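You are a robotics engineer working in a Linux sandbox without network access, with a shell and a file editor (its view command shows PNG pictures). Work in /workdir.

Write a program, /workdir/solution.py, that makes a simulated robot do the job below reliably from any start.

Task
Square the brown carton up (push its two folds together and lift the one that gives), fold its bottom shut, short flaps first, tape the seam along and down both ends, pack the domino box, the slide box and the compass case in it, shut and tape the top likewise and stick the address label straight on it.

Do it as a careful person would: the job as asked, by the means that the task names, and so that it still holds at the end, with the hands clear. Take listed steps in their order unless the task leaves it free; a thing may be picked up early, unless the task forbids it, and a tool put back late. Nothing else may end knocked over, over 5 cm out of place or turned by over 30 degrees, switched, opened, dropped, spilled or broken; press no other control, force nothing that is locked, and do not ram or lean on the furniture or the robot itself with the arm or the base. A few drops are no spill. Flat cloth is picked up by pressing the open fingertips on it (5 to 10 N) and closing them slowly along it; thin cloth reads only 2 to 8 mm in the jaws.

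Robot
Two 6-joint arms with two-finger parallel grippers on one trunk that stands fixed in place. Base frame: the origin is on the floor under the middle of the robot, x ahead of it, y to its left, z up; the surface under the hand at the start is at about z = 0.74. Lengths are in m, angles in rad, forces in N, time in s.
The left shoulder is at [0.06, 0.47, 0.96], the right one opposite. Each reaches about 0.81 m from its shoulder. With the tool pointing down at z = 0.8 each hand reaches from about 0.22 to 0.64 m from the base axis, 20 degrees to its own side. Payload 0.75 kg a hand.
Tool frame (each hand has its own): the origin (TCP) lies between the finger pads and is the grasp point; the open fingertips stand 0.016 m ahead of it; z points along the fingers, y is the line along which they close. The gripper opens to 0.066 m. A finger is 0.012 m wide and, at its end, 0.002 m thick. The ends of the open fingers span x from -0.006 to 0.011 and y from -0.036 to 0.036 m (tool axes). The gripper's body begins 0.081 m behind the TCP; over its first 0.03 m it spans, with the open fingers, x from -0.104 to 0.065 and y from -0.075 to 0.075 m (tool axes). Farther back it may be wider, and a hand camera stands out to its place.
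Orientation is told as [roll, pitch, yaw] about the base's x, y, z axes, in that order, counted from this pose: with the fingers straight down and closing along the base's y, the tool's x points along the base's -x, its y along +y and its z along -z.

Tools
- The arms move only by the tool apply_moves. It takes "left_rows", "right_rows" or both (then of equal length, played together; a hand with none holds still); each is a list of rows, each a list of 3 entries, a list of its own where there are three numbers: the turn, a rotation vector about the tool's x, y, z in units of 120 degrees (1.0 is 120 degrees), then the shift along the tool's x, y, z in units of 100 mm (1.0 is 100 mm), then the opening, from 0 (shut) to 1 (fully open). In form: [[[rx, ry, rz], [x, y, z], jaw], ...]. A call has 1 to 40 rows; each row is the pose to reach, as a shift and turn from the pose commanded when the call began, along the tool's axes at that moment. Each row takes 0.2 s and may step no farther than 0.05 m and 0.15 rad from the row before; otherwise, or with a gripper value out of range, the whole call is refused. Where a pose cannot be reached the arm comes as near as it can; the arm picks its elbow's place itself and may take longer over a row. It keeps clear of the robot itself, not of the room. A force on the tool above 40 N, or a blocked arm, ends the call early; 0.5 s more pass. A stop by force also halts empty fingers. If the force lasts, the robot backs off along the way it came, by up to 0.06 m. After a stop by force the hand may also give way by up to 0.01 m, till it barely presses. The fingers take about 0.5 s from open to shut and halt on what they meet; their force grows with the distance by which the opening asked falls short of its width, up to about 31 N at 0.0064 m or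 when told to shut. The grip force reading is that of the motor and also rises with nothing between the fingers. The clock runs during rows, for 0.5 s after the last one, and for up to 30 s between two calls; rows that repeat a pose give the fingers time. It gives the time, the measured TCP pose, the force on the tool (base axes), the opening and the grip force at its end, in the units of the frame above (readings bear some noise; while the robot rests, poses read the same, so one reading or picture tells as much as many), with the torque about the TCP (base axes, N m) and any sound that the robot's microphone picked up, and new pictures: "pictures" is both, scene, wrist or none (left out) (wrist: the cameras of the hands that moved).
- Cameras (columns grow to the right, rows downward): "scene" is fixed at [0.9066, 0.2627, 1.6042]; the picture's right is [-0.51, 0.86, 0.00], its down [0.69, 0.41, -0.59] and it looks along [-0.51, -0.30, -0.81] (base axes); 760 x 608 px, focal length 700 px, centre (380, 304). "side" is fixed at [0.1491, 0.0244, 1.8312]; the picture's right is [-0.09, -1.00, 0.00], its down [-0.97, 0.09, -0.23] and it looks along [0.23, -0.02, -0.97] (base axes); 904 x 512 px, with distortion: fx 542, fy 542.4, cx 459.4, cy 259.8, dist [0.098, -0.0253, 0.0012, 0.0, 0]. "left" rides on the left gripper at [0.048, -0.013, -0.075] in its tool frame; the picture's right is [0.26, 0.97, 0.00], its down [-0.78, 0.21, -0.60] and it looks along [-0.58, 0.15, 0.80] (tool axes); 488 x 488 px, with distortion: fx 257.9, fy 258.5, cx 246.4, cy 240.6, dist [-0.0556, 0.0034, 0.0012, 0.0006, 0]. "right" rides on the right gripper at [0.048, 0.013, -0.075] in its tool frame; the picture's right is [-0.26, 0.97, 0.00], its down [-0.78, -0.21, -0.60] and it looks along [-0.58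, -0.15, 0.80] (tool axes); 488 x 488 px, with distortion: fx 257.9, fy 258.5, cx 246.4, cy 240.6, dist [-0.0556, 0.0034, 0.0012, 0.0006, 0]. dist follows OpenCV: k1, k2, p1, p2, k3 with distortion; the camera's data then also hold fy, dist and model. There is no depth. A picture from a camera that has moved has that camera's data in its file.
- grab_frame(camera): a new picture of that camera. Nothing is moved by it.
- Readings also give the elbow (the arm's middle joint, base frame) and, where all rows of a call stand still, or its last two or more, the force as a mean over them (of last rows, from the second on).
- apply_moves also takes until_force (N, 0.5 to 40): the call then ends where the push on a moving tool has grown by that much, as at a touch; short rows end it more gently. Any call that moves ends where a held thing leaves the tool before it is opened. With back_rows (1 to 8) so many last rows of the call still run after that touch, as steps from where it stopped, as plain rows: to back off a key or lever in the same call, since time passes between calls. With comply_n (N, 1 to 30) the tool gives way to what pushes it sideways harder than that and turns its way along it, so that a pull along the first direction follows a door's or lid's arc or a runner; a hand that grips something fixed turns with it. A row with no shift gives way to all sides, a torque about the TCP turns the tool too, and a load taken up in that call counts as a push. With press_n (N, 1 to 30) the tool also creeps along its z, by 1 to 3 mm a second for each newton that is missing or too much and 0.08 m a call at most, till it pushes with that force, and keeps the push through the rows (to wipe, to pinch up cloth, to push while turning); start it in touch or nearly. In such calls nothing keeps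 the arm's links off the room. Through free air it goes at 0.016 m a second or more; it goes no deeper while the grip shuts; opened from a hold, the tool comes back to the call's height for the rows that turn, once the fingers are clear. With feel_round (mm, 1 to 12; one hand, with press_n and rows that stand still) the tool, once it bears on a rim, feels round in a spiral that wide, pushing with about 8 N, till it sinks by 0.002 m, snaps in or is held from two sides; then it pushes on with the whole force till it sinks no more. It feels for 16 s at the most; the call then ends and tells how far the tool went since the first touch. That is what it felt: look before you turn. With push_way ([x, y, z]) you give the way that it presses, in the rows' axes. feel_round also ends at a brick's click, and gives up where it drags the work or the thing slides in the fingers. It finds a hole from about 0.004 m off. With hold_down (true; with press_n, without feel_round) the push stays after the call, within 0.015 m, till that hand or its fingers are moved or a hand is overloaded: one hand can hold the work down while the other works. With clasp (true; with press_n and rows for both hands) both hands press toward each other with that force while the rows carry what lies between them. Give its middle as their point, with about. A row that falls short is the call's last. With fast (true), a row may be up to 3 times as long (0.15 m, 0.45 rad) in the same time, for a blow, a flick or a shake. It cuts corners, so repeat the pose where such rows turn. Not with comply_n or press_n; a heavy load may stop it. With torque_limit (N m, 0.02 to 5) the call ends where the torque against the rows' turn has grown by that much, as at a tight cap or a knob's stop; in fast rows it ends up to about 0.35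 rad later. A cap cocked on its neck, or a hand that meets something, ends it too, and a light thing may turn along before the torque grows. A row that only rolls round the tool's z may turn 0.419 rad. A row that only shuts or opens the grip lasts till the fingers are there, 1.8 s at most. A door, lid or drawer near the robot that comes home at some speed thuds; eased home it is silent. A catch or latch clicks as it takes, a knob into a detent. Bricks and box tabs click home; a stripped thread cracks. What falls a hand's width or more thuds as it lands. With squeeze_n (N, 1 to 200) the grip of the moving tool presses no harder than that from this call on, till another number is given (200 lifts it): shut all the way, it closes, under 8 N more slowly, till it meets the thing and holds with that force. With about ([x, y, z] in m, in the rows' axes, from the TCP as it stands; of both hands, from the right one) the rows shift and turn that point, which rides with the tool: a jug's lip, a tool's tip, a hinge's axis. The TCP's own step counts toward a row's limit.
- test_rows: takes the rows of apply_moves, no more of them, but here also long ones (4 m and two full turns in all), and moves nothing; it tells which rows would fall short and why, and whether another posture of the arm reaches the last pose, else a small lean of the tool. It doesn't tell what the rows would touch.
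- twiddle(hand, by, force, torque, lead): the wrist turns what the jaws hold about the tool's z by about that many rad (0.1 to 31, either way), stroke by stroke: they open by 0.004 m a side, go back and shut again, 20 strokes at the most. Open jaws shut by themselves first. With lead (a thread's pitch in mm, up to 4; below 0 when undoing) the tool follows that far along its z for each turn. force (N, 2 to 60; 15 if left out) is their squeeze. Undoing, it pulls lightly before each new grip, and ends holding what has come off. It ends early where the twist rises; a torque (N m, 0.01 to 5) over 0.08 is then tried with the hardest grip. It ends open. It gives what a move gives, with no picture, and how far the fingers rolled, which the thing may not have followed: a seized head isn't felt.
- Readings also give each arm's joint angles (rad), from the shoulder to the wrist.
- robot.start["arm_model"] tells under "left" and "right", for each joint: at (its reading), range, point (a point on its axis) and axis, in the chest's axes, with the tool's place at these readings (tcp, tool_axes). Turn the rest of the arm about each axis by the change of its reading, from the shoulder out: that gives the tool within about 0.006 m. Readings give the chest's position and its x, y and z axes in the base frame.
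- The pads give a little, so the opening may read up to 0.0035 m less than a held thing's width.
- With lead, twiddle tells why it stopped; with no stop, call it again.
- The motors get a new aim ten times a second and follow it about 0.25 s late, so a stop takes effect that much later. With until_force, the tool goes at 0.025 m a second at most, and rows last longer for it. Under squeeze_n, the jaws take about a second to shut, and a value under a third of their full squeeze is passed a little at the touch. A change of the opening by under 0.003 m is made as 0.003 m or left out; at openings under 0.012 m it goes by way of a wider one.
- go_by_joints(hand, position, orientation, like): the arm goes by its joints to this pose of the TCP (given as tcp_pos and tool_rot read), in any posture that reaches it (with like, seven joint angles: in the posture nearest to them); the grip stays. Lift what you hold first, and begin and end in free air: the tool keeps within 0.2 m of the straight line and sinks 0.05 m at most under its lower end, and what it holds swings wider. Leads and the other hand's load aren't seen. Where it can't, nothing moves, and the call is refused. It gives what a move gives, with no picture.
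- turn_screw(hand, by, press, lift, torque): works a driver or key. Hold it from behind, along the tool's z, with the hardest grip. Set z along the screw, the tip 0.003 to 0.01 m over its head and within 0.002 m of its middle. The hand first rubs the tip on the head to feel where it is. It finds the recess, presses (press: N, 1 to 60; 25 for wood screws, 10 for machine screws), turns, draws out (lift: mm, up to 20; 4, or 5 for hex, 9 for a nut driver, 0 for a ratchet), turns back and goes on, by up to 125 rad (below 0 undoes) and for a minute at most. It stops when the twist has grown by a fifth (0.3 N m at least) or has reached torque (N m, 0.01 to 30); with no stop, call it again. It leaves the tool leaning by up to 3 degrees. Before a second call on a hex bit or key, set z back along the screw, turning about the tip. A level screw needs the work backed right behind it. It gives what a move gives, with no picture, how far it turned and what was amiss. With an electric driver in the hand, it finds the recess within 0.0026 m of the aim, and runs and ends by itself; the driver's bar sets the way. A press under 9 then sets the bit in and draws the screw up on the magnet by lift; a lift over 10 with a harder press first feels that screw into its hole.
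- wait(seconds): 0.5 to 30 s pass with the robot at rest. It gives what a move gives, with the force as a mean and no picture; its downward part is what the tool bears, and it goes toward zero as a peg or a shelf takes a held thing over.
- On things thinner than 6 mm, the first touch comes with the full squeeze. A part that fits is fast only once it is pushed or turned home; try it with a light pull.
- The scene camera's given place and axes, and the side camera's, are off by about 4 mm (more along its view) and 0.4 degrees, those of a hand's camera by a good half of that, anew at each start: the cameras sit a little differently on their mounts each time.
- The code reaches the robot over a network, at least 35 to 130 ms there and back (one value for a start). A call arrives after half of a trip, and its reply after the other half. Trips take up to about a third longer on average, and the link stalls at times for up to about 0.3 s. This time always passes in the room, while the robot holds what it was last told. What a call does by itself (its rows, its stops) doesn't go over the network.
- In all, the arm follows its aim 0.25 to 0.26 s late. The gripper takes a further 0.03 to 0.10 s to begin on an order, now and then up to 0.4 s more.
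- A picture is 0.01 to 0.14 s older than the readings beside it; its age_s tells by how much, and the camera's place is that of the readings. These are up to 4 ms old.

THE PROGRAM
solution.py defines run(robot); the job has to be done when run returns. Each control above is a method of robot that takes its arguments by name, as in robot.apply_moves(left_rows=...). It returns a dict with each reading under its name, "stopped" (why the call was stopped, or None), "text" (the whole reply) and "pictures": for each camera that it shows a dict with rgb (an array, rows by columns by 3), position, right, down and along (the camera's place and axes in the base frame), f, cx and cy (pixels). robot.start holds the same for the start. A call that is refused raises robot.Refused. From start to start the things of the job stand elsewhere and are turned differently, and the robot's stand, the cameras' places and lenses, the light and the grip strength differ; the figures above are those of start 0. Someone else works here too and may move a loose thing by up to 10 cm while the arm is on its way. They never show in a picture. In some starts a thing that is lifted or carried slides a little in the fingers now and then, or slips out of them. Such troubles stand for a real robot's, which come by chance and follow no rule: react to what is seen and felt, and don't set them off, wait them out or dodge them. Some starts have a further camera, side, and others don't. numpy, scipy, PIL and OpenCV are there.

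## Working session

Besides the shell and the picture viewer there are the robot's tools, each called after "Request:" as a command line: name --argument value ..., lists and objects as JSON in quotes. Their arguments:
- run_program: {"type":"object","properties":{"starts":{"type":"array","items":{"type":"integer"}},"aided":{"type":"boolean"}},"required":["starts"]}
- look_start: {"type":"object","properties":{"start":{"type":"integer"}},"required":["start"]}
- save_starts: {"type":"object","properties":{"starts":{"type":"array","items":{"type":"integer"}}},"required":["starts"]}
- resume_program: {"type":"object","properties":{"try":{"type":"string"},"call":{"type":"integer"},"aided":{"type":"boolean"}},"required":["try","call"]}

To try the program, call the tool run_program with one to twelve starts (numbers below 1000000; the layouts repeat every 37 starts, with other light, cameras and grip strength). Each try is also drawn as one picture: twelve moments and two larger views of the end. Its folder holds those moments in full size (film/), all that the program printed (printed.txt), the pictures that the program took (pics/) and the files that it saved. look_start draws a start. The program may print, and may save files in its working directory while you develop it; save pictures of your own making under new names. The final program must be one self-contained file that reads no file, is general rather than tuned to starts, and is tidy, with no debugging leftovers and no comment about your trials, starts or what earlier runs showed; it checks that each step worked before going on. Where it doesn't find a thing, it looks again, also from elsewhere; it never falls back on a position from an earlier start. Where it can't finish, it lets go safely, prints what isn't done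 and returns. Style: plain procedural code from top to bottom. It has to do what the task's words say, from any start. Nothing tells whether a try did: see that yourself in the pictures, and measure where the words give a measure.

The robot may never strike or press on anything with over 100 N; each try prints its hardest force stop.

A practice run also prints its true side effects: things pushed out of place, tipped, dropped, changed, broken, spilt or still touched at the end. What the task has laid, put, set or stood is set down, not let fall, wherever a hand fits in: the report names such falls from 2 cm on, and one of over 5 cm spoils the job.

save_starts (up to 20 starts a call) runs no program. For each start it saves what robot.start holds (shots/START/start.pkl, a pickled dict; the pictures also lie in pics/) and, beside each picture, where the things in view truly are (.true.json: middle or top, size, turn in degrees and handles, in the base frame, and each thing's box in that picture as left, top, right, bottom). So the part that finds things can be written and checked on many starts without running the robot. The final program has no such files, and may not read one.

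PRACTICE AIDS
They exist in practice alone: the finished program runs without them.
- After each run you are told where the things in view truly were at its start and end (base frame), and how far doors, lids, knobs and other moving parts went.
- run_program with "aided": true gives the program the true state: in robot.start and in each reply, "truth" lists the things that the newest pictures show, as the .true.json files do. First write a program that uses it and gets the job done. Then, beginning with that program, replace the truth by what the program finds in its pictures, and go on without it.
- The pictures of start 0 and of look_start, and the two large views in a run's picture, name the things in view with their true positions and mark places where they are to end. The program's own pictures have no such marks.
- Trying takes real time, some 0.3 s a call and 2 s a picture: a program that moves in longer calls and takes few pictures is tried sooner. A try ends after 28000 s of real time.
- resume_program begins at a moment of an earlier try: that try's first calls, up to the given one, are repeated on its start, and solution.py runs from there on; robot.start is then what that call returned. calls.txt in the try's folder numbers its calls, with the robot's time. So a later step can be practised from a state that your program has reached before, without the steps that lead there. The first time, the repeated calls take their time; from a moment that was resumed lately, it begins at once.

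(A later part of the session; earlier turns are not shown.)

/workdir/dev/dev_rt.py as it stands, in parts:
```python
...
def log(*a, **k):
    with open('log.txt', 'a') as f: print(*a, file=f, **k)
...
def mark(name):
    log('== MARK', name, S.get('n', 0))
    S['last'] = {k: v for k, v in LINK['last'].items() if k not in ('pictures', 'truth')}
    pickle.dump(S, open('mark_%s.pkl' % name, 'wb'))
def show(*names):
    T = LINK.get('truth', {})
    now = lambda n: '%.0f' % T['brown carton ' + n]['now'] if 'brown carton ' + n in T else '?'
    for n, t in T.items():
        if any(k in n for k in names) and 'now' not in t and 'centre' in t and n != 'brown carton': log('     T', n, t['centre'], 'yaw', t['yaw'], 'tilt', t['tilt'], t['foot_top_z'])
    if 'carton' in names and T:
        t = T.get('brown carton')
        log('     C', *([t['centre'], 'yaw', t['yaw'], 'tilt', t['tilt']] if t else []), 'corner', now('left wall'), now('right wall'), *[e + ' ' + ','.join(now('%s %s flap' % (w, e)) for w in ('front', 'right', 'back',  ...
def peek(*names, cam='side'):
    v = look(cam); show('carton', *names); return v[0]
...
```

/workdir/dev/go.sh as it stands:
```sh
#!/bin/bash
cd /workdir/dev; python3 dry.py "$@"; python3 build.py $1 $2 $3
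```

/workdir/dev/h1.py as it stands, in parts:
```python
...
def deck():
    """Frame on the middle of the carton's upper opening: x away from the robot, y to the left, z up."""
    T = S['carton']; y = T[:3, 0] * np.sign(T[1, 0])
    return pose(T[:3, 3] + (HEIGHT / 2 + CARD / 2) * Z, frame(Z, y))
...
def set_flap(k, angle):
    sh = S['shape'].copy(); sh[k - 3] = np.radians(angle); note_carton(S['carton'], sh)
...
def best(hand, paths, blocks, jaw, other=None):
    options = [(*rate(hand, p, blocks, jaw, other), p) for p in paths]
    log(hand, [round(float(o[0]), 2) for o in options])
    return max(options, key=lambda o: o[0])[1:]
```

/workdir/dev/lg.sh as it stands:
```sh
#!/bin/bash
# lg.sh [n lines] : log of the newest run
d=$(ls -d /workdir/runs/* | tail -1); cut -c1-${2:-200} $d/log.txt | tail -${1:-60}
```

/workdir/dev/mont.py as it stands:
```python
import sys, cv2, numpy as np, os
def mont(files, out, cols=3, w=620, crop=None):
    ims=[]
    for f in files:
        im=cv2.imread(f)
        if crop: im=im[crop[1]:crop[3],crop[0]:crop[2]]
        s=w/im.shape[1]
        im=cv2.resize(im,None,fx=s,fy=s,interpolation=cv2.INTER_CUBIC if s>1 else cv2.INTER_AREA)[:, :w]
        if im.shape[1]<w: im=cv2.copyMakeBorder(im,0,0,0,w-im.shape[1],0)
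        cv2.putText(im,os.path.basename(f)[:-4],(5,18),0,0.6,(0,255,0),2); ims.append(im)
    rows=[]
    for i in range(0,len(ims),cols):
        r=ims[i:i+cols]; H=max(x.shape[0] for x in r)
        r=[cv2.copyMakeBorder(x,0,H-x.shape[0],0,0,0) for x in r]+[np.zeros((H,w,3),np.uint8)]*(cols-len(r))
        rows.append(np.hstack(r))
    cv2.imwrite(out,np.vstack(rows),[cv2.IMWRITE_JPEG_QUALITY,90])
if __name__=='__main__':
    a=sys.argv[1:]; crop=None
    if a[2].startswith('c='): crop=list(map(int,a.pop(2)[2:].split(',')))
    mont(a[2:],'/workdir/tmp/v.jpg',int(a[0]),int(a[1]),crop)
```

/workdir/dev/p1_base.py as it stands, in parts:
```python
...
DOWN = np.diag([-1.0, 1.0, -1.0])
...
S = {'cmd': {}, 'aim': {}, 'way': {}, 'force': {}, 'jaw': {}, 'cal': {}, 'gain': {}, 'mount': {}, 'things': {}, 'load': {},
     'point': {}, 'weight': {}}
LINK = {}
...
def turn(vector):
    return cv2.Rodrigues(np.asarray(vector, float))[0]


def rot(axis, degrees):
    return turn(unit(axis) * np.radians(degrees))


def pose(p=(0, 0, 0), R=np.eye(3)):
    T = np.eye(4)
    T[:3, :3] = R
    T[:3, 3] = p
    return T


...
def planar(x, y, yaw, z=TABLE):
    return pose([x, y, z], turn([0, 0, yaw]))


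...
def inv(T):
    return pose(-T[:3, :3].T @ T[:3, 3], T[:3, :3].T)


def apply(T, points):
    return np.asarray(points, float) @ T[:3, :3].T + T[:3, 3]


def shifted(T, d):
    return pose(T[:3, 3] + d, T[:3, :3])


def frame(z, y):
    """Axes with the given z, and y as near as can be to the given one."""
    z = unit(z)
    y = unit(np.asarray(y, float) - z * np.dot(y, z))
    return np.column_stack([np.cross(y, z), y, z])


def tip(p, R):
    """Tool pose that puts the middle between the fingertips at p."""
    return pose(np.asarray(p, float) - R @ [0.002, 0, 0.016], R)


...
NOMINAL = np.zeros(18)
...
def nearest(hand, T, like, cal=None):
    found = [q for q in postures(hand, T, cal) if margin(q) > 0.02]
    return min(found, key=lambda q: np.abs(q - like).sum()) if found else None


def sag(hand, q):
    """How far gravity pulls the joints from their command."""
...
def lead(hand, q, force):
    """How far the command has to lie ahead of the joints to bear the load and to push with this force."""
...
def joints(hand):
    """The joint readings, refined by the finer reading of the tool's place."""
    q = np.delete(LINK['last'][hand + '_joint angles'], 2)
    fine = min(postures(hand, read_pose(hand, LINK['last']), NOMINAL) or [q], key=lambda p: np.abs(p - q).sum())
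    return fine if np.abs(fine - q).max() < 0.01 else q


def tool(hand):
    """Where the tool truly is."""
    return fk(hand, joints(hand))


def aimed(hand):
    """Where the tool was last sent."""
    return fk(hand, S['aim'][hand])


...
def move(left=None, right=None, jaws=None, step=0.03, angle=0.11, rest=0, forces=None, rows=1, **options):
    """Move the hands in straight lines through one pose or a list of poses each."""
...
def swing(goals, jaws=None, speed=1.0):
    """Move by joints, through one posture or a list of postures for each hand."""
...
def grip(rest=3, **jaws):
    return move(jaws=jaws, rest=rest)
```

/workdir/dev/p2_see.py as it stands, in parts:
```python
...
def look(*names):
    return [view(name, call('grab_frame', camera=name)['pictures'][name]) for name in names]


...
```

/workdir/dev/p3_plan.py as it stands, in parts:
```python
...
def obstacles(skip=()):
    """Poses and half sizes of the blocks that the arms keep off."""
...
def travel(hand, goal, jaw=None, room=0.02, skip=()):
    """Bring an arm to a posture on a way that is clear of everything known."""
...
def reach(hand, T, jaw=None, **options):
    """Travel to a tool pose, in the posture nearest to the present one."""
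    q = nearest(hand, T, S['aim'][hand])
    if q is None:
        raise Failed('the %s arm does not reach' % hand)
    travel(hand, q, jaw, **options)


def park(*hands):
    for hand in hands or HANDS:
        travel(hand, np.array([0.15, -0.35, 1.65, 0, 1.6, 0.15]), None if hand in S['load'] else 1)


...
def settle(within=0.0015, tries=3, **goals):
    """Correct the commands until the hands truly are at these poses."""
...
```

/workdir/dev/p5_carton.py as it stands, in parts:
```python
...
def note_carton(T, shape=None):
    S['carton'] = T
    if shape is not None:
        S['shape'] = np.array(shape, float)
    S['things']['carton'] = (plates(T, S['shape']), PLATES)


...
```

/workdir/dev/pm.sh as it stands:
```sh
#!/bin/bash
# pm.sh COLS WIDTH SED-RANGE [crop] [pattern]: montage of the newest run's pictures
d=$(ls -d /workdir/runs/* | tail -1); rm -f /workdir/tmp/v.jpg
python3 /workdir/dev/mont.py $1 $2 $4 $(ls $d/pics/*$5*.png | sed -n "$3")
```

Request:
resume_program --try "032_start9" --call 199 --aided true

```text
start 9: the program ran to its end; ended at 580 s after 37 calls; force stops 0; side effects: none; picture: runs/035_start9/film.png
truly, at the start (base frame, m): brown carton middle [0.45, 0.067, 0.742], turned -90.0 degrees; domino box middle [0.402, 0.382, 0.758], turned 126.0 degrees; brown carton inside top [0.408, 0.067, 0.818], turned -90.0 degrees; slide box middle [0.284, 0.271, 0.758], turned -89.0 degrees; compass case middle [0.492, -0.448, 0.755], turned -164.0 degrees; address label middle [0.526, 0.308, 0.815], turned -90.0 degrees; brown carton back bottom flap middle [0.364, -0.082, 0.751], turned to 0.0 degrees (shut 90.0, open 0.0); label feeder middle [0.561, 0.307, 0.777], turned -90.0 degrees; brown carton back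 wall middle [0.45, -0.082, 0.751], turned to 178.0 degrees (shut 90.0, open 0.0); brown carton front bottom flap middle [0.364, 0.067, 0.742], turned to 0.0 degrees (shut 90.0, open 0.0); brown carton back top flap middle [0.536, -0.082, 0.751], turned to 0.0 degrees (shut 90.0, open 0.0); brown carton left bottom flap middle [0.368, 0.103, 0.748], turned to 0.0 degrees (shut 90.0, open 0.0); blue tape gun middle [0.454, -0.304, 0.769], turned 10.0 degrees; brown carton left wall middle [0.45, 0.103, 0.748], turned to 2.0 degrees (shut 90.0, open 0.0); brown carton front top flap middle [0.536, 0.067, 0.742], turned to 0.0 degrees (shut 90.0, open 0.0); brown carton left top flap middle [0.532, 0.103, 0.748], turned to 0.0 degrees (shut 90.0, open 0.0)
truly, at the end (base frame, m): brown carton middle [0.278, 0.009, 0.864], turned -92.0 degrees; domino box middle [0.402, 0.382, 0.758], turned 126.0 degrees; brown carton inside top [0.355, 0.006, 0.906], turned -92.0 degrees; slide box middle [0.284, 0.271, 0.758], turned -89.0 degrees; compass case middle [0.492, -0.448, 0.755], turned -164.0 degrees; address label middle [0.526, 0.308, 0.815], turned -90.0 degrees; brown carton front bottom flap middle [0.309, 0.008, 0.935], turned to 52.6 degrees (shut 90.0, open 0.0); brown carton right bottom flap middle [0.352, -0.068, 0.91], turned to 87.2 degrees (shut 90.0, open 0.0); brown carton left bottom flap middle [0.358, 0.08, 0.91], turned to 87.2 degrees (shut 90.0, open 0.0); brown carton back bottom flap middle [0.401, 0.004, 0.935], turned to 52.6 degrees (shut 90.0, open 0.0); brown carton left wall middle [0.36, 0.118, 0.864], turned to 89.9 degrees (shut 90.0, open 0.0); brown carton right wall middle [0.35, -0.106, 0.864], turned to 89.9 degrees (shut 90.0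, open 0.0); brown carton back wall middle [0.432, 0.003, 0.864], turned to 90.1 degrees (shut 90.0, open 0.0); brown carton left top flap middle [0.36, 0.118, 0.782], turned to 0.0 degrees (shut 90.0, open 0.0); brown carton front top flap middle [0.277, 0.009, 0.778], turned to -1.6 degrees (shut 90.0, open 0.0); brown carton back top flap middle [0.431, 0.003, 0.778], turned to 1.0 degrees (shut 90.0, open 0.0)
truly, parts that move: brown carton back bottom flap turns from 90 (shut) to 0 (open) degrees: 0 at the start, -1.4 to 90.3 on the way, 52.6 at the end; brown carton back wall turns from 90 (shut) to 0 (open) degrees: 178 at the start, 89.7 to 178 on the way, 90.1 at the end; brown carton front bottom flap turns from 90 (shut) to 0 (open) degrees: 0 at the start, -0.1 to 90.3 on the way, 52.6 at the end; brown carton back top flap turns from 90 (shut) to 0 (open) degrees: 0 at the start, -4.1 to 7.8 on the way, 1 at the end; brown carton left bottom flap turns from 90 (shut) to 0 (open) degrees: 0 at the start, 0 to 112 on the way, 87.2 at the end; brown carton left wall turns from 90 (shut) to 0 (open) degrees: 2 at the start, 2 to 90.3 on the way, 89.9 at the end; brown carton front top flap turns from 90 (shut) to 0 (open) degrees: 0 at the start, -8.3 to 2.2 on the way, -1.6 at the end; brown carton left top flap turns from 90 (shut) to 0 (open) degrees: 0 at the start, 0 to 0 on the way, 0 at the end
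```

```bash
cd /workdir/dev; ./lg.sh 42 150; ./pm.sh 4 340 '3,11p' c=280,110,660,330 side
```

```text
right [0.44, 0.45]
     C [0.284, 0.011, 0.864] yaw -91.0 tilt 90 corner 88 88 bottom -0,92,-1,0 top 1,?,0,0
     C [0.283, 0.011, 0.864] yaw -91.0 tilt 90 corner 87 87 bottom -0,90,-1,0 top 1,?,1,0
left [0.13, 0.06]
     C [0.291, 0.009, 0.864] yaw -95.0 tilt 90 corner 87 87 bottom -0,86,-1,105 top 0,?,1,0
#212 t=514 | r [ 0.299 -0.077 0.927] e[12 -1 10] r[ 2.9 -4.2 0.2] F[-4 -5 13] w3.4
     C [0.293, 0.007, 0.871] yaw -93.0 tilt 93 corner 87 87 bottom 43,89,-1,112 top 1,?,-2,0
#214 t=516 | l [0.377 0.15 0.969] e[1 0 0] r[-0.1 -0.1 0.1] F[ 3 -2 -2] w0.0
     C [0.292, 0.007, 0.871] yaw -92.0 tilt 93 corner 87 87 bottom 43,89,-1,93 top 1,?,-2,0
left [-0.05, -0.06]
#216 t=523 | l [0.464 0.048 0.977] e[2 5 3] r[ 0.2 -0.2 0.1] F[-4 3 0] w0.0
#217 t=526 | l [0.421 0.059 0.972] e[20 15 1] r[-0. -1.1 1.4] F[ 9 -1 1] w0.0
     C [0.281, 0.009, 0.869] yaw -90.0 tilt 92 corner 87 87 bottom 43,89,29,91 top 1,?,-4,0
#219 t=529 | l [0.389 0.046 0.944] e[12 1 14] r[-1.6 -1.2 1.6] F[ 4 -1 11] w0.0
#220 t=530 | l [0.393 0.049 0.943] e[15 5 13] r[-1.5 -1.5 1.6] F[ 5 0 19] w0.0
     C [0.28, 0.009, 0.869] yaw -90.0 tilt 92 corner 87 87 bottom 43,89,76,89 top 1,?,-4,0
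#222 t=533 | r [ 0.29 -0.076 0.925] e[8 0 4] r[-0.1 3.2 -4.3] F[5 3 0] w3.2
#223 t=535 | r [ 0.283 -0.076 0.922] e[1 0 2] r[ 0.1 0.2 -0.3] F[ 2 2 -1] w23.2
     C [0.274, 0.009, 0.864] yaw -92.0 tilt 90 corner 90 90 bottom 42,98,90,90 top 2,?,-2,0
#225 t=538 | r [ 0.308 -0.141 0.991] e[ 0 -1 -2] r[-0.2 -0.2 0.1] F[ 0 0 -3] w22.6
     C [0.273, 0.009, 0.864] yaw -93.0 tilt 90 corner 90 90 bottom 42,90,90,90 top 2,?,-3,0
right [0.17, 0.2]
#227 t=540 | r [ 0.272 -0.018 0.976] e[ 1 0 -1] r[-0. 0.2 0.1] F[ 1 -1 1] w0.0
#228 t=545 | r [ 0.333 -0.016 0.934] e[-2 4 7] r[ 0.7 -0.5 0.4] F[0 1 7] w0.0
#229 t=546 | r [ 0.335 -0.019 0.925] e[ 0 1 -2] r[-0.1 0. -0.1] F[ 0 0 14] w0.0
     C [0.279, 0.009, 0.864] yaw -93.0 tilt 90 corner 90 90 bottom 90,90,90,90 top -2,?,2,0
#232 t=547 | l [0.378 0.044 0.931] e[ 1 -1 1] r[-0.2 0. 0.1] F[ 0 0 16] w0.0
== MARK shut 232
#233 t=577
#234 t=580 | l [0.377 0.076 0.999] e[ 0 1 -1] r[ 0.1 0.2 -0.2] F[ 0 1 -3] w0.0 | r [ 0.335 -0.049 0.996] e[ 0 0 -1] r[-0.4 0.2 0.3] F[ 0 0 -2] w0.0
     C [0.278, 0.009, 0.864] yaw -92.0 tilt 90 corner 90 90 bottom 53,87,53,87 top -2,?,1,0
#236 t=580 | l [0.377 0.076 0.999] e[ 0 1 -1] r[ 0.1 0.1 -0.2] F[ 0 -1 -3] w0.0
== MARK loose 236
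```

View /workdir/tmp/v.jpg

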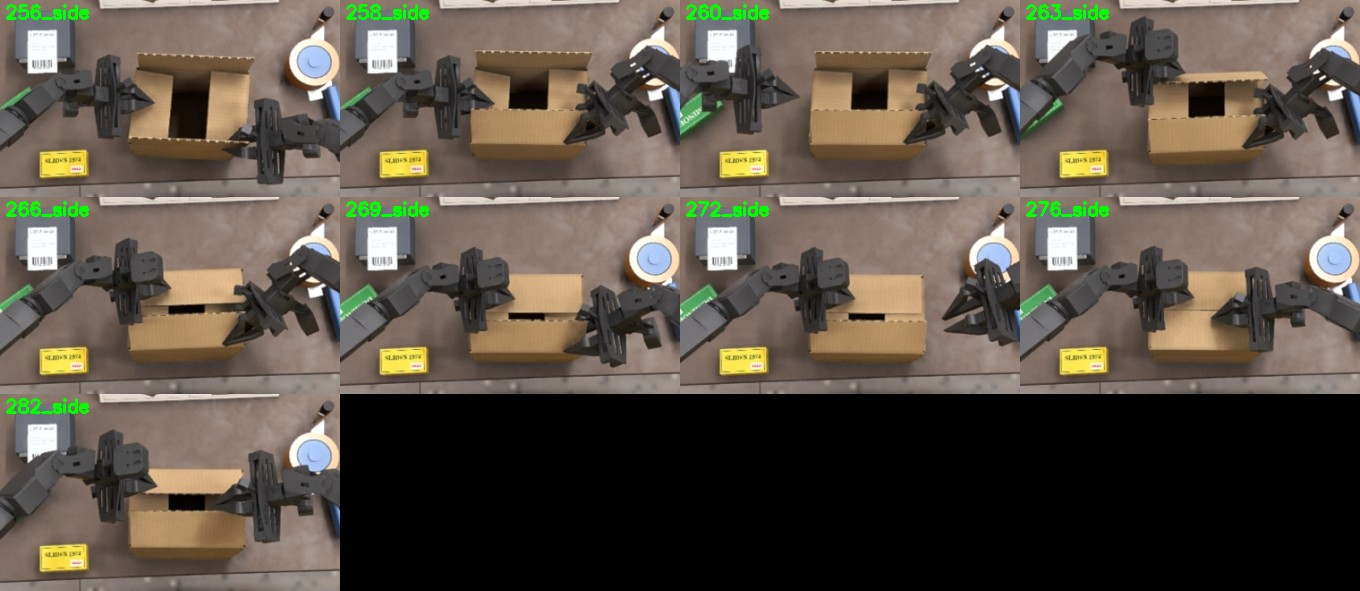

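```bash
cd /workdir/dev; cat x6.py | head -40; cat t8.py; ls ../runs/019*/pics | head -20; python3 mont.py 3 440 $(ls ../runs/019*/pics/*right.png | tail -3)
```

```text
ROLLER=np.array([0.141,-0.05,0])
def gun_at(p,t,lean):
    a=np.radians(lean); x=-Z*np.cos(a)-t*np.sin(a); z=np.cross(x,-t*np.cos(a)+Z*np.sin(a)); R=np.column_stack([x,np.cross(z,x),z]); return pose(p-R@ROLLER,R)
def gunlog(G):
    t=LINK.get('truth',{}).get('blue tape gun')
    if t:
        off=np.array([-0.004,0.0015,0]); T=tool('right')@inv(G)
        log('     gun in nominal grip: centre',np.round(apply(inv(T),t['centre']+off)*1000),'handle',np.round(apply(inv(T),t['handles'][0]+off)*1000),'roller(kin)',np.round(apply(T,ROLLER),3),'torque',LINK['last']['right_ft_torque'])
    for n,t in LINK.get('truth',{}).items():
        if 'tape' in n and 'gun' not in n: log('    ',t)
def experiment(robot):
    G=inv(pose([0,0,-0.038],rot(Y,33.7)))@pose([-0.058,-0.017,-0.008],DOWN)
    S['point']['right']=apply(inv(G),ROLLER); S['weight']['right']=(apply(inv(G),[0.02,0,0]),3.4)
    t=-X; p=np.array([0.52,-0.11,TABLE+0.0105+0.0125]); L=25
    def at(s,z=0,L=L): return gun_at(p+s*t+z*Z,t,L)@G
    def see(*c):
        look(*c); gunlog(G); log('   q',np.round(np.degrees(joints('right'))),'dq',np.round(np.degrees(joints('right')-S['aim']['right']),1))
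    LINK['quiet']=True
    for L,F,a,b in ((10,18,0.02,0.07),(55,8,0,0.06),(-20,8,0.13,0.17),(-20,8,0.15,0.10),(30,8,0.1,0.04)):
        log('L',L,F,a,b)
        move(right=at(a,0.03,L),forces={'right':0*Z},angle=0.07)
        move(right=at(a,-0.004,L),step=0.008)
        move(forces={'right':-F*Z},rows=4,rest=8); log(LINK['last']['right_wrist_force'],LINK['last']['text'][-200:].split('\n')[-1])
        move(right=at(b,-0.004,L),step=0.005)
        move(right=at(b,0.03,L),step=0.006,forces={'right':0*Z}); see('scene')
exec(open('/workdir/dev/off.py').read())
S['cal']={h:NOMINAL for h in HANDS}
def grip_pose(lean,flip,x=-0.062):
    a=np.radians(lean); R=frame([np.sin(a),0,-np.cos(a)],[0,-1 if flip else 1,0]); return pose([x,-0.017,0],R)
ROLLER=np.array([0.141,-0.05,0])
def gun_at(p,t,lean):
    a=np.radians(lean); x=-Z*np.cos(a)-t*np.sin(a); z=np.cross(x,-t*np.cos(a)+Z*np.sin(a)); R=np.column_stack([x,np.cross(z,x),z]); return pose(p-R@ROLLER,R)
def score(G,c,yaw,L1,top):
    t=rot(Z,yaw)@X; c=np.r_[c,top]
    W=[(-0.125,-0.04,L1),(-0.125,0.012,L1),(-0.06,0.012,(3*L1+58)/4),(0,0.012,(L1+58)/2),(0.06,0.012,(L1+58*3)/4),(0.125,0.012,58),(0.125,-0.04,58),(0.125,-0.04,38)]
    Ts=[gun_at(c+s*t+z*Z,t,l)@G for s,z,l in W]
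    best=-1
    for k in (0,1):
        P=[postures('right',T) for T in Ts]
        if any(not p for p in P): return -1
        Q=np.array([p[k] for p in P])
        if np.abs(np.diff(Q,axis=0)).max()>1.5: continue
        best=max(best,min(min(margin(q) for q in Q),np.abs(Q[:,4]).min()-0.15))
    return best
for lean in (35,50):
 for flip in (0,1):
  G=grip_pose(lean,flip)
  for L1 in (0,20):
    print('lean',lean,'flip',flip,'L1',L1,' (cols y=-0.15..0.1; x=0.37 | 0.42)')
    for yaw in (120,135,150,165,180,200,220):
        r=[[min(score(G,(x,y),yaw,L1,top) for top in (0.843,0.915)) for y in (-0.15,-0.1,-0.05,0,0.05,0.1)] for x in (0.37,0.42)]
        if np.max(r)>0: print('  ',yaw,' | '.join(' '.join('%2d'%np.degrees(v) if v>0 else ' .' for v in row) for row in r))
071_right.json
071_right.png
074_right.json
074_right.png
076_side.json
076_side.png
078_side.json
078_side.png
079_right.json
079_right.png
080_scene.json
080_scene.png
084_side.json
084_side.png
085_right.json
085_right.png
086_scene.json
086_scene.png
091_left.json
091_left.png
```

View /workdir/tmp/v.jpg

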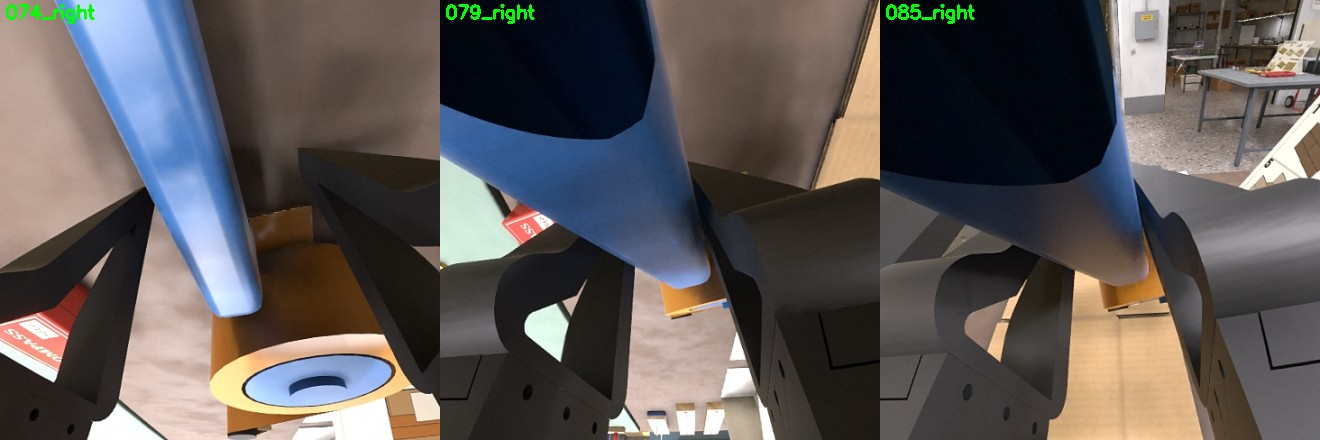

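```bash
cd /workdir/dev; cat >> h1.py <<'E'
ROLLER=np.array([0.141,-0.05,0])
def gun_at(p,t,lean):
    a=np.radians(lean); x=-Z*np.cos(a)-t*np.sin(a); z=np.cross(x,-t*np.cos(a)+Z*np.sin(a)); R=np.column_stack([x,np.cross(z,x),z]); return pose(p-R@ROLLER,R)
def gunlog(G):
    t=LINK.get('truth',{}).get('blue tape gun')
    if t:
        off=np.array([-0.004,0.0015,0]); T=tool('right')@inv(G)
        log('     gun: centre',np.round(apply(inv(T),t['centre']+off)*1000),'handle',np.round(apply(inv(T),t['handles'][0]+off)*1000),'roller(kin)',np.round(apply(inv(deck())@T,ROLLER)*1000))
    for n,t in LINK.get('truth',{}).items():
        if 'tape' in n and 'gun' not in n: log('    ',t)
G33=inv(pose([0,0,-0.038],rot(Y,33.7)))@pose([-0.058,-0.017,-0.008],DOWN)
def hold_flaps(y, z=0.0, lean=40, roll=1):
    return deck() @ tip([0, y, z + 0.003], frame(rot(X, -lean) @ -Z, roll * X))
E
cat > x18.py <<'E'
def experiment(robot):
    LINK['quiet'] = True
    note_carton(planar(0.351, 0.007, np.radians(-92.3), 0.8635), np.radians([90, 53, 88, 53, 88, 0, 0, 0, 0]))
    S['things'].pop('unknown', None); log(list(S['things']))
    q, path = best('left', [[hold_flaps(0.07, z, roll=r) for z in (0.065, 0.03, 0)] for r in (1, -1)], obstacles(['carton']), 1)
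    park('right'); travel('left', q[0], 1, 0.008); move(left=path[1:], step=0.008); move(forces={'left': -14 * Z}, rows=3); peek()
    set_flap(4, 90); set_flap(6, 90)
    gun=planar(0.450,-0.3025,np.radians(10),0.769); G=pose([-0.058,-0.017,-0.008],DOWN)
    reach('right',shifted(gun@G,0.1*Z),1); move(right=gun@G,step=0.015); settle(right=gun@G); grip(right=0,rest=6)
    G = G33; S['point']['right']=apply(inv(G),ROLLER); S['weight']['right']=(apply(inv(G),[0.02,0,0]),3.4)
    move(right=shifted(aimed('right'),0.1*Z),step=0.01); move(right=shifted(aimed('right'),0.15*Z))
    D = deck(); t = D[:3, 1]
    def at(s, z, L): return gun_at(apply(D, [0, s, z]), t, L) @ G
    q = nearest('right', at(-0.17, 0.04, -30), S['aim']['right']); log(np.degrees(S['aim']['right']), np.degrees(q))
    swing({'right': q}, speed=0.6); look('side', 'scene'); gunlog(G); move(jaws={'right': 0}); mark('gun')
    LINK['quiet'] = False
    e = 0.114 + 0.0125
    move(right=[at(-0.15, -0.05, -30)], step=0.015); move(right=at(-e + 0.003, -0.05, -30), step=0.005); move(forces={'right': 5 * t}, rows=3, rest=3); look('scene'); gunlog(G); show('carton')
    move(right=at(-e + 0.003, 0.0, -30), step=0.005); look('scene'); gunlog(G)
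    move(right=[at(-0.12, 0.008, -30), at(-0.11, 0.0105, -30)], forces={'right': -8 * Z}, step=0.003); look('scene'); gunlog(G)
    move(right=at(-0.03, 0.0105, -25), step=0.006); look('scene', 'side'); gunlog(G); show('carton')
    move(jaws={'right': 0}); mark('begun')
E
./go.sh x18.py 035 loose v| cut -c1-150 | grep -v '^#'
```

```text
['board', 'gun', 'feeder', 'carton']
left [0.48, 0.41]
[22.1008  2.793  94.6761  0.9685 82.3183 12.7051] [ 45.7977 -35.267  130.4473 -46.152   36.5756 -88.4791]
dry ok, t=45
resume 035_start9 call 236
```

Request:
resume_program --try "035_start9" --call 236 --aided true

```text
start 9: the program ran to its end; ended at 626 s after 27 calls; force stops 0; side effects: lot carton back bottom is still touched; lot carton front bottom is still touched; lot gun is still touched; picture: runs/036_start9/film.png
truly, at the start (base frame, m): brown carton middle [0.45, 0.067, 0.742], turned -90.0 degrees; domino box middle [0.402, 0.382, 0.758], turned 126.0 degrees; brown carton inside top [0.408, 0.067, 0.818], turned -90.0 degrees; slide box middle [0.284, 0.271, 0.758], turned -89.0 degrees; compass case middle [0.492, -0.448, 0.755], turned -164.0 degrees; address label middle [0.526, 0.308, 0.815], turned -90.0 degrees; brown carton back bottom flap middle [0.364, -0.082, 0.751], turned to 0.0 degrees (shut 90.0, open 0.0); label feeder middle [0.561, 0.307, 0.777], turned -90.0 degrees; brown carton back wall middle [0.45, -0.082, 0.751], turned to 178.0 degrees (shut 90.0, open 0.0); brown carton front bottom flap middle [0.364, 0.067, 0.742], turned to 0.0 degrees (shut 90.0, open 0.0); brown carton back top flap middle [0.536, -0.082, 0.751], turned to 0.0 degrees (shut 90.0, open 0.0); brown carton left bottom flap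 middle [0.368, 0.103, 0.748], turned to 0.0 degrees (shut 90.0, open 0.0); blue tape gun middle [0.454, -0.304, 0.769], turned 10.0 degrees; brown carton left wall middle [0.45, 0.103, 0.748], turned to 2.0 degrees (shut 90.0, open 0.0); brown carton front top flap middle [0.536, 0.067, 0.742], turned to 0.0 degrees (shut 90.0, open 0.0); brown carton left top flap middle [0.532, 0.103, 0.748], turned to 0.0 degrees (shut 90.0, open 0.0)
truly, at the end (base frame, m): brown carton middle [0.274, 0.01, 0.864], turned -92.0 degrees; domino box middle [0.402, 0.382, 0.758], turned 126.0 degrees; brown carton inside top [0.351, 0.006, 0.906], turned -92.0 degrees; slide box middle [0.284, 0.271, 0.758], turned -89.0 degrees; compass case middle [0.492, -0.448, 0.755], turned -164.0 degrees; address label middle [0.526, 0.308, 0.815], turned -90.0 degrees; brown carton left bottom flap middle [0.354, 0.08, 0.908], turned to 90.0 degrees (shut 90.0, open 0.0); brown carton left wall middle [0.356, 0.118, 0.864], turned to 89.9 degrees (shut 90.0, open 0.0); brown carton back bottom flap middle [0.39, 0.005, 0.912], turned to 90.3 degrees (shut 90.0, open 0.0); brown carton front bottom flap middle [0.312, 0.008, 0.912], turned to 90.3 degrees (shut 90.0, open 0.0); blue tape gun middle [0.363, -0.173, 1.009], turned 5.0 degrees; brown carton back wall middle [0.428, 0.003, 0.864], turned to 90.1 degrees (shut 90.0, open 0.0); brown carton right bottom flap middle [0.348, -0.067, 0.908], turned to 90.0 degrees (shut 90.0, open 0.0); brown carton left top flap middle [0.356, 0.118, 0.781], turned to 0.0 degrees (shut 90.0, open 0.0); brown carton front top flap middle [0.275, 0.01, 0.778], turned to 1.3 degrees (shut 90.0, open 0.0); brown carton right wall middle [0.346, -0.105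, 0.864], turned to 89.9 degrees (shut 90.0, open 0.0)
truly, parts that move: brown carton back bottom flap turns from 90 (shut) to 0 (open) degrees: 0 at the start, -1.4 to 90.3 on the way, 90.3 at the end; brown carton back wall turns from 90 (shut) to 0 (open) degrees: 178 at the start, 89.7 to 178 on the way, 90.1 at the end; brown carton front bottom flap turns from 90 (shut) to 0 (open) degrees: 0 at the start, -0.1 to 90.3 on the way, 90.3 at the end; brown carton back top flap turns from 90 (shut) to 0 (open) degrees: 0 at the start, -4.1 to 7.8 on the way, -1.2 at the end; brown carton left bottom flap turns from 90 (shut) to 0 (open) degrees: 0 at the start, 0 to 112 on the way, 90 at the end; brown carton left wall turns from 90 (shut) to 0 (open) degrees: 2 at the start, 2 to 90.3 on the way, 89.9 at the end; brown carton front top flap turns from 90 (shut) to 0 (open) degrees: 0 at the start, -8.3 to 2.2 on the way, 1.3 at the end; brown carton left top flap turns from 90 (shut) to 0 (open) degrees: 0 at the start, 0 to 0 on the way, 0 at the end
```

```bash
cd /workdir/dev; ./lg.sh 42 170; ./pm.sh 3 440 '1,6p' c=330,170,630,400 scene
```

```text
['board', 'gun', 'feeder', 'carton']
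left [0.48, 0.41]
     C [0.275, 0.009, 0.864] yaw -92.0 tilt 90 corner 90 90 bottom 90,90,90,90 top 1,?,-1,0
[22.2018  1.9631 96.8322  0.9699 80.9915 12.7992] [ 45.7977 -35.267  130.4473 -46.152   36.5756 -88.4791]
     gun: centre [ 0. -2. -1.] handle [-93. -19.   3.] roller(kin) [  -1. -166.   42.]
== MARK gun 251
#252 t=613 | r [ 0.347 -0.274 1.024] e[ 0 1 -1] r[ 0. 0.5 -0.4] F[ 0 1 -2] w21.7
#253 t=615 | r [ 0.349 -0.25 1.022] e[ 1 -2 -3] r[-0.7 0.3 -0.3] F[-1 -4 -5] w21.7
#254 t=616 | r [ 0.347 -0.246 1.023] e[-1 2 -2] r[ 2.4 1.1 -1.1] F[-1 -5 -5] w22.2
     gun: centre [-0.  3. -1.] handle [-92. -22.   3.] roller(kin) [  -1. -115.  -46.]
     C [0.274, 0.01, 0.864] yaw -92.0 tilt 90 corner 90 ? bottom 90,90,90,90 top 1,?,-1,0
#256 t=619 | r [ 0.346 -0.245 1.074] e[-2 4 -1] r[ 3.9 1.6 -1.4] F[ 0 -4 -8] w22.6
     gun: centre [-0.  5. -2.] handle [-91. -23.   3.] roller(kin) [  -3. -109.    8.]
#258 t=621 | r [ 0.348 -0.237 1.07 ] e[ 0 -2 -15] r[-8.3 -0.2 3.4] F[-2 -2 -5] w21.9
     gun: centre [ 1.  1. -5.] handle [-91. -22.   5.] roller(kin) [  -6. -138.  -22.]
#260 t=625 | r [ 0.363 -0.157 1.077] e[ 11 -17 -19] r[-12.9 -0.6 3.3] F[ 0 -10 -5] w24.1
     gun: centre [-1. 11. -2.] handle [-89. -25.   5.] roller(kin) [ 10. -88. -31.]
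     C [0.274, 0.01, 0.864] yaw -92.0 tilt 90 corner 90 ? bottom 90,90,90,90 top 1,?,-1,0
#263 t=626 | r [ 0.362 -0.156 1.077] e[ 10 -16 -20] r[-13.1 -0.5 3.3] F[ -1 -10 -5] w24.1
== MARK begun 263
```

View /workdir/tmp/v.jpg

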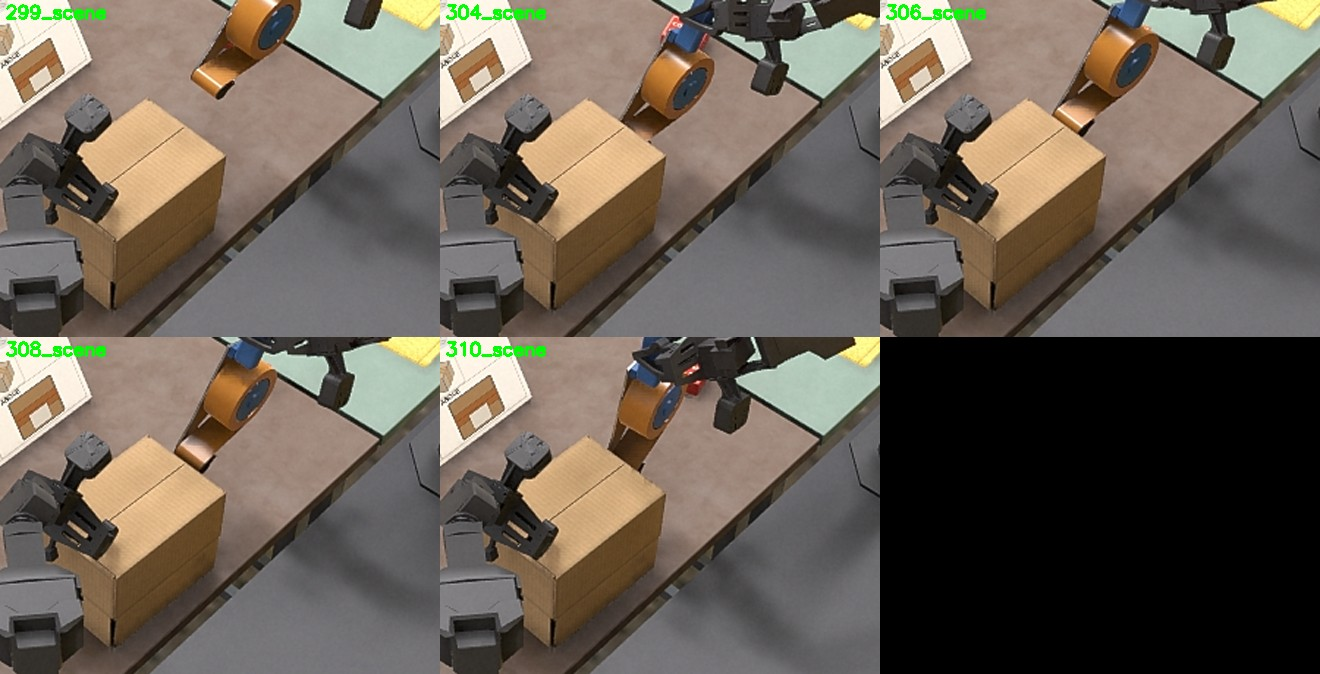

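```bash
cd /workdir/dev; cat > x19.py <<'E'
def experiment(robot):
    G = G33; D = deck(); t = D[:3, 1]
    def at(s, z, L): return gun_at(apply(D, [0, s, z]), t, L) @ G
    e = 0.114 + 0.0125
    def see(*c): look('scene', *c); gunlog(G)
    move(right=[at(-0.15, -0.05, -30)], step=0.015); move(right=at(-e + 0.003, -0.05, -30), step=0.005); move(forces={'right': 5 * t}, rows=3, rest=3); see()
    move(right=at(-e + 0.003, -0.01, -30), step=0.005)
    move(right=at(-e + 0.003, 0.016, -30), step=0.004, forces={'right': 1 * t}); see()
    move(right=at(-0.095, 0.016, -30), step=0.004); see()
    move(right=at(-0.09, 0.0105, -30), forces={'right': -8 * Z + t}, rows=4); see()
    move(right=at(-0.02, 0.0105, -25), step=0.006); see('side'); show('carton')
    move(right=at(-0.02, 0.05, -25), step=0.006, forces={'right': 0 * t}); see('side')
    move(jaws={'right': 0}); mark('begun')
E
./go.sh x19.py 036 gun
```

```text
dry ok, t=19
resume 036_start9 call 251
```

Request:
resume_program --try "036_start9" --call 251 --aided true

```text
start 9: the program ran to its end; ended at 631 s after 18 calls; force stops 0; side effects: lot carton back bottom is still touched; lot carton front bottom is still touched; lot gun is still touched; picture: runs/037_start9/film.png
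truly, at the start (base frame, m): brown carton middle [0.45, 0.067, 0.742], turned -90.0 degrees; domino box middle [0.402, 0.382, 0.758], turned 126.0 degrees; brown carton inside top [0.408, 0.067, 0.818], turned -90.0 degrees; slide box middle [0.284, 0.271, 0.758], turned -89.0 degrees; compass case middle [0.492, -0.448, 0.755], turned -164.0 degrees; address label middle [0.526, 0.308, 0.815], turned -90.0 degrees; brown carton back bottom flap middle [0.364, -0.082, 0.751], turned to 0.0 degrees (shut 90.0, open 0.0); label feeder middle [0.561, 0.307, 0.777], turned -90.0 degrees; brown carton back wall middle [0.45, -0.082, 0.751], turned to 178.0 degrees (shut 90.0, open 0.0); brown carton front bottom flap middle [0.364, 0.067, 0.742], turned to 0.0 degrees (shut 90.0, open 0.0); brown carton back top flap middle [0.536, -0.082, 0.751], turned to 0.0 degrees (shut 90.0, open 0.0); brown carton left bottom flap middle [0.368, 0.103, 0.748], turned to 0.0 degrees (shut 90.0, open 0.0); blue tape gun middle [0.454, -0.304, 0.769], turned 10.0 degrees; brown carton left wall middle [0.45, 0.103, 0.748], turned to 2.0 degrees (shut 90.0, open 0.0); brown carton front top flap middle [0.536, 0.067, 0.742], turned to 0.0 degrees (shut 90.0, open 0.0); brown carton left top flap middle [0.532, 0.103, 0.748], turned to 0.0 degrees (shut 90.0, open 0.0)
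truly, at the end (base frame, m): brown carton middle [0.276, 0.012, 0.864], turned -92.0 degrees; domino box middle [0.402, 0.382, 0.758], turned 126.0 degrees; brown carton inside top [0.353, 0.009, 0.906], turned -92.0 degrees; slide box middle [0.284, 0.271, 0.758], turned -89.0 degrees; compass case middle [0.492, -0.448, 0.755], turned -164.0 degrees; address label middle [0.526, 0.308, 0.815], turned -90.0 degrees; brown carton left bottom flap middle [0.356, 0.083, 0.908], turned to 90.0 degrees (shut 90.0, open 0.0); brown carton left wall middle [0.358, 0.121, 0.864], turned to 90.0 degrees (shut 90.0, open 0.0); brown carton back bottom flap middle [0.391, 0.007, 0.912], turned to 90.3 degrees (shut 90.0, open 0.0); brown carton front bottom flap middle [0.314, 0.011, 0.912], turned to 90.3 degrees (shut 90.0, open 0.0); blue tape gun middle [0.348, -0.115, 1.067], turned 84.0 degrees; brown carton back wall middle [0.43, 0.006, 0.864], turned to 90.0 degrees (shut 90.0, open 0.0); brown carton right bottom flap middle [0.35, -0.065, 0.908], turned to 90.0 degrees (shut 90.0, open 0.0); brown carton left top flap middle [0.358, 0.121, 0.782], turned to -0.0 degrees (shut 90.0, open 0.0); brown carton front top flap middle [0.276, 0.012, 0.778], turned to -0.1 degrees (shut 90.0, open 0.0); brown carton right wall middle [0.348, -0.103, 0.864], turned to 90.0 degrees (shut 90.0, open 0.0)
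truly, parts that move: brown carton back bottom flap turns from 90 (shut) to 0 (open) degrees: 0 at the start, 0 to 90.3 on the way, 90.3 at the end; brown carton back wall turns from 90 (shut) to 0 (open) degrees: 178 at the start, 90 to 178 on the way, 90 at the end; brown carton front bottom flap turns from 90 (shut) to 0 (open) degrees: 0 at the start, 0 to 90.3 on the way, 90.3 at the end; brown carton back top flap turns from 90 (shut) to 0 (open) degrees: 0 at the start, -1.2 to 1 on the way, -1.2 at the end; brown carton left bottom flap turns from 90 (shut) to 0 (open) degrees: 0 at the start, 0 to 90 on the way, 90 at the end; brown carton left wall turns from 90 (shut) to 0 (open) degrees: 2 at the start, 2 to 90 on the way, 90 at the end; brown carton front top flap turns from 90 (shut) to 0 (open) degrees: 0 at the start, -1.6 to 1.3 on the way, -0.1 at the end; brown carton left top flap turns from 90 (shut) to 0 (open) degrees: 0 at the start, 0 to 0 on the way, -0 at the end
```

```bash
cd /workdir/dev; ./lg.sh 42 170; ./pm.sh 3 440 '1,6p' c=350,170,630,360 scene
```

```text
#252 t=613 | l [0.354 0.085 0.932] e[ 0 -1 2] r[-0.5 0.3 0.5] F[ 2 -2 21] w65.5 | r [ 0.347 -0.273 1.024] e[ 0 1 -1] r[-0. 0.4 -0.2] F[ 0 0 -2] w21.7
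#253 t=615 | r [ 0.349 -0.25 1.022] e[ 1 -2 -3] r[-0.7 0.1 -0.2] F[-2 -4 -5] w21.7
#254 t=616 | r [ 0.347 -0.247 1.023] e[-1 1 -2] r[ 2.7 1.4 -1.8] F[ 0 -6 -6] w22.2
     gun: centre [ 0.  3. -1.] handle [-91. -22.   3.] roller(kin) [  -1. -115.  -46.]
#256 t=619 | r [ 0.347 -0.244 1.064] e[-1 4 -1] r[ 3.6 1.3 -1.5] F[ 2 -2 -8] w22.6
#257 t=621 | r [ 0.347 -0.247 1.091] e[-1 1 0] r[ 1.9 0.7 -0.7] F[ 1 1 -6] w22.4
     gun: centre [ 1.  4. -3.] handle [-91. -22.   4.] roller(kin) [  -2. -117.   20.]
#259 t=623 | r [ 0.358 -0.229 1.094] e[ 9 -10 3] r[-1.2 -0.9 -1.4] F[ -1 -10 1] w22.4
     gun: centre [-0.  5. -0.] handle [-92. -22.   3.] roller(kin) [  15. -107.   16.]
#261 t=624 | r [ 0.349 -0.215 1.071] e[ 0 -1 -14] r[-7.3 -0. 2.9] F[ 0 0 -2] w22.4
     gun: centre [-0.  4. -1.] handle [-93. -22.   3.] roller(kin) [  -5. -113.  -19.]
#263 t=628 | r [ 0.364 -0.145 1.077] e[ 12 -15 -19] r[-12.5 -0.7 2.9] F[ -1 -11 -6] w25.6 heard: rip
     gun: centre [-5. 16.  1.] handle [-90. -25.   2.] roller(kin) [ 11. -75. -30.]
     C [0.274, 0.01, 0.864] yaw -92.0 tilt 90 corner 90 90 bottom 90,90,90,90 top 1,?,?,0
#266 t=630 | r [ 0.356 -0.134 1.136] e[ 3 -4 0] r[ 0.4 0.4 -1.1] F[-2 2 -5] w22.0 heard: rip, rip, snap
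     gun: centre [ 7. -7.  8.] handle [-86. -22.  11.] roller(kin) [  5. -23.  51.]
#269 t=631 | r [ 0.352 -0.131 1.136] e[ 0 -1 1] r[ 0.1 0.4 -0.2] F[ 2 1 -6] w21.7
== MARK begun 269
```

View /workdir/tmp/v.jpg

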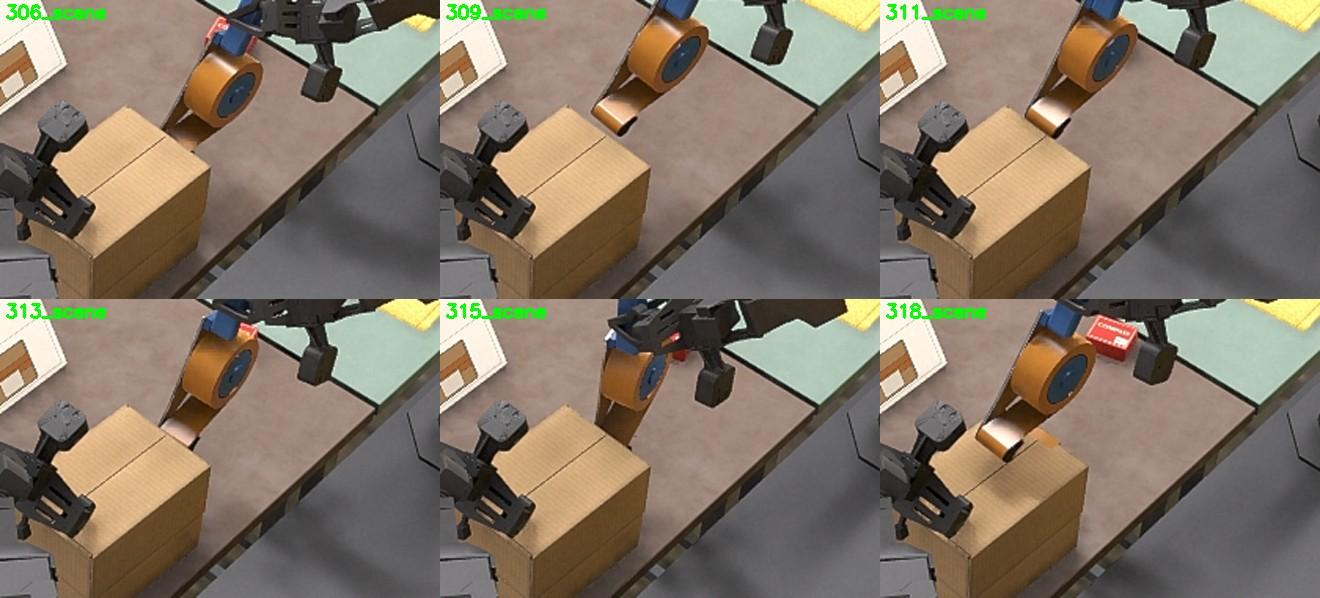

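```bash
cd /workdir/dev; cat >> h1.py <<'E'
def felt(hand):
    """force at S['point'] that explains the joints' lag"""
    q = joints(hand); c = nearest(hand, S['cmd'][hand], q, NOMINAL)
    lag = c + sag(hand, q) - q - lead(hand, q, np.zeros(3))
    J = np.column_stack([lead(hand, q, e) - lead(hand, q, np.zeros(3)) for e in np.eye(3)])
    w = 1 / np.array([0.004, 0.013, 0.008, 0.004, 0.004, 0.01])
    return np.linalg.lstsq(J * w[:, None], lag * w, rcond=None)[0]
def true_roller(G):
    t = LINK.get('truth', {}).get('blue tape gun')
    if not t: return
    off = np.array([-0.004, 0.0015, 0]); T = tool('right') @ inv(G)
    c, h = apply(inv(T), t['centre'] + off), apply(inv(T), t['handles'][0] + off)
    v = c - h; yaw = np.arctan2(v[1], v[0]) - np.arctan2(0.017, 0.093); pit = np.arctan2(-v[2], np.hypot(v[0], v[1]))
    Tt = T @ pose(c, turn([0, 0, yaw]) @ turn([0, pit, 0]))
    log('     roller kin', np.round(apply(inv(deck()) @ T, ROLLER) * 1000), 'true', np.round(apply(inv(deck()) @ Tt, ROLLER) * 1000), 'twist %.1f pitch %.1f lean %.0f' % (np.degrees(yaw), np.degrees(pit), np.degrees(np.arctan2(-Tt[:3, 0] @ S.get('t', deck()[:3, 1]), -Tt[2, 0]))), 'push', np.round(felt('right') @ deck()[:3, :3], 1))
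E
cat > x19.py <<'E'
def experiment(robot):
    G = G33; D = deck(); t = D[:3, 1]
    def at(s, z, L): return gun_at(apply(D, [0, s, z]), t, L) @ G
    e = 0.114 + 0.0125
    def see(*c): look('scene', *c); true_roller(G)
    move(right=[at(-0.15, -0.05, 0)], step=0.015); see(); move(right=at(-e + 0.008, -0.05, 0), step=0.005); move(forces={'right': 4 * t}, rows=3, rest=3); see()
    move(right=at(-e + 0.008, -0.01, 0), step=0.005); see()
    move(right=at(-e + 0.008, 0.03, 0), step=0.004, forces={'right': 1 * t}); see()
    move(right=at(-0.07, 0.03, -5), step=0.004, forces={'right': 4 * t}); see()
    move(right=at(-0.06, 0.0105, -10), forces={'right': -8 * Z + 4 * t}, rows=6); see()
    move(right=at(-0.0, 0.0105, -10), step=0.006); see('side')
    move(left=shifted(aimed('left'), 0.05 * Z + 0.12 * Y), forces={'left': 0 * Z}, step=0.015); peek()
    move(right=at(0.09, 0.0105, -15), step=0.006); see()
    move(jaws={'right': 0}); mark('along')
E
./go.sh x19.py 036 gun
```

```text
dry ok, t=23
resume 036_start9 call 251
```

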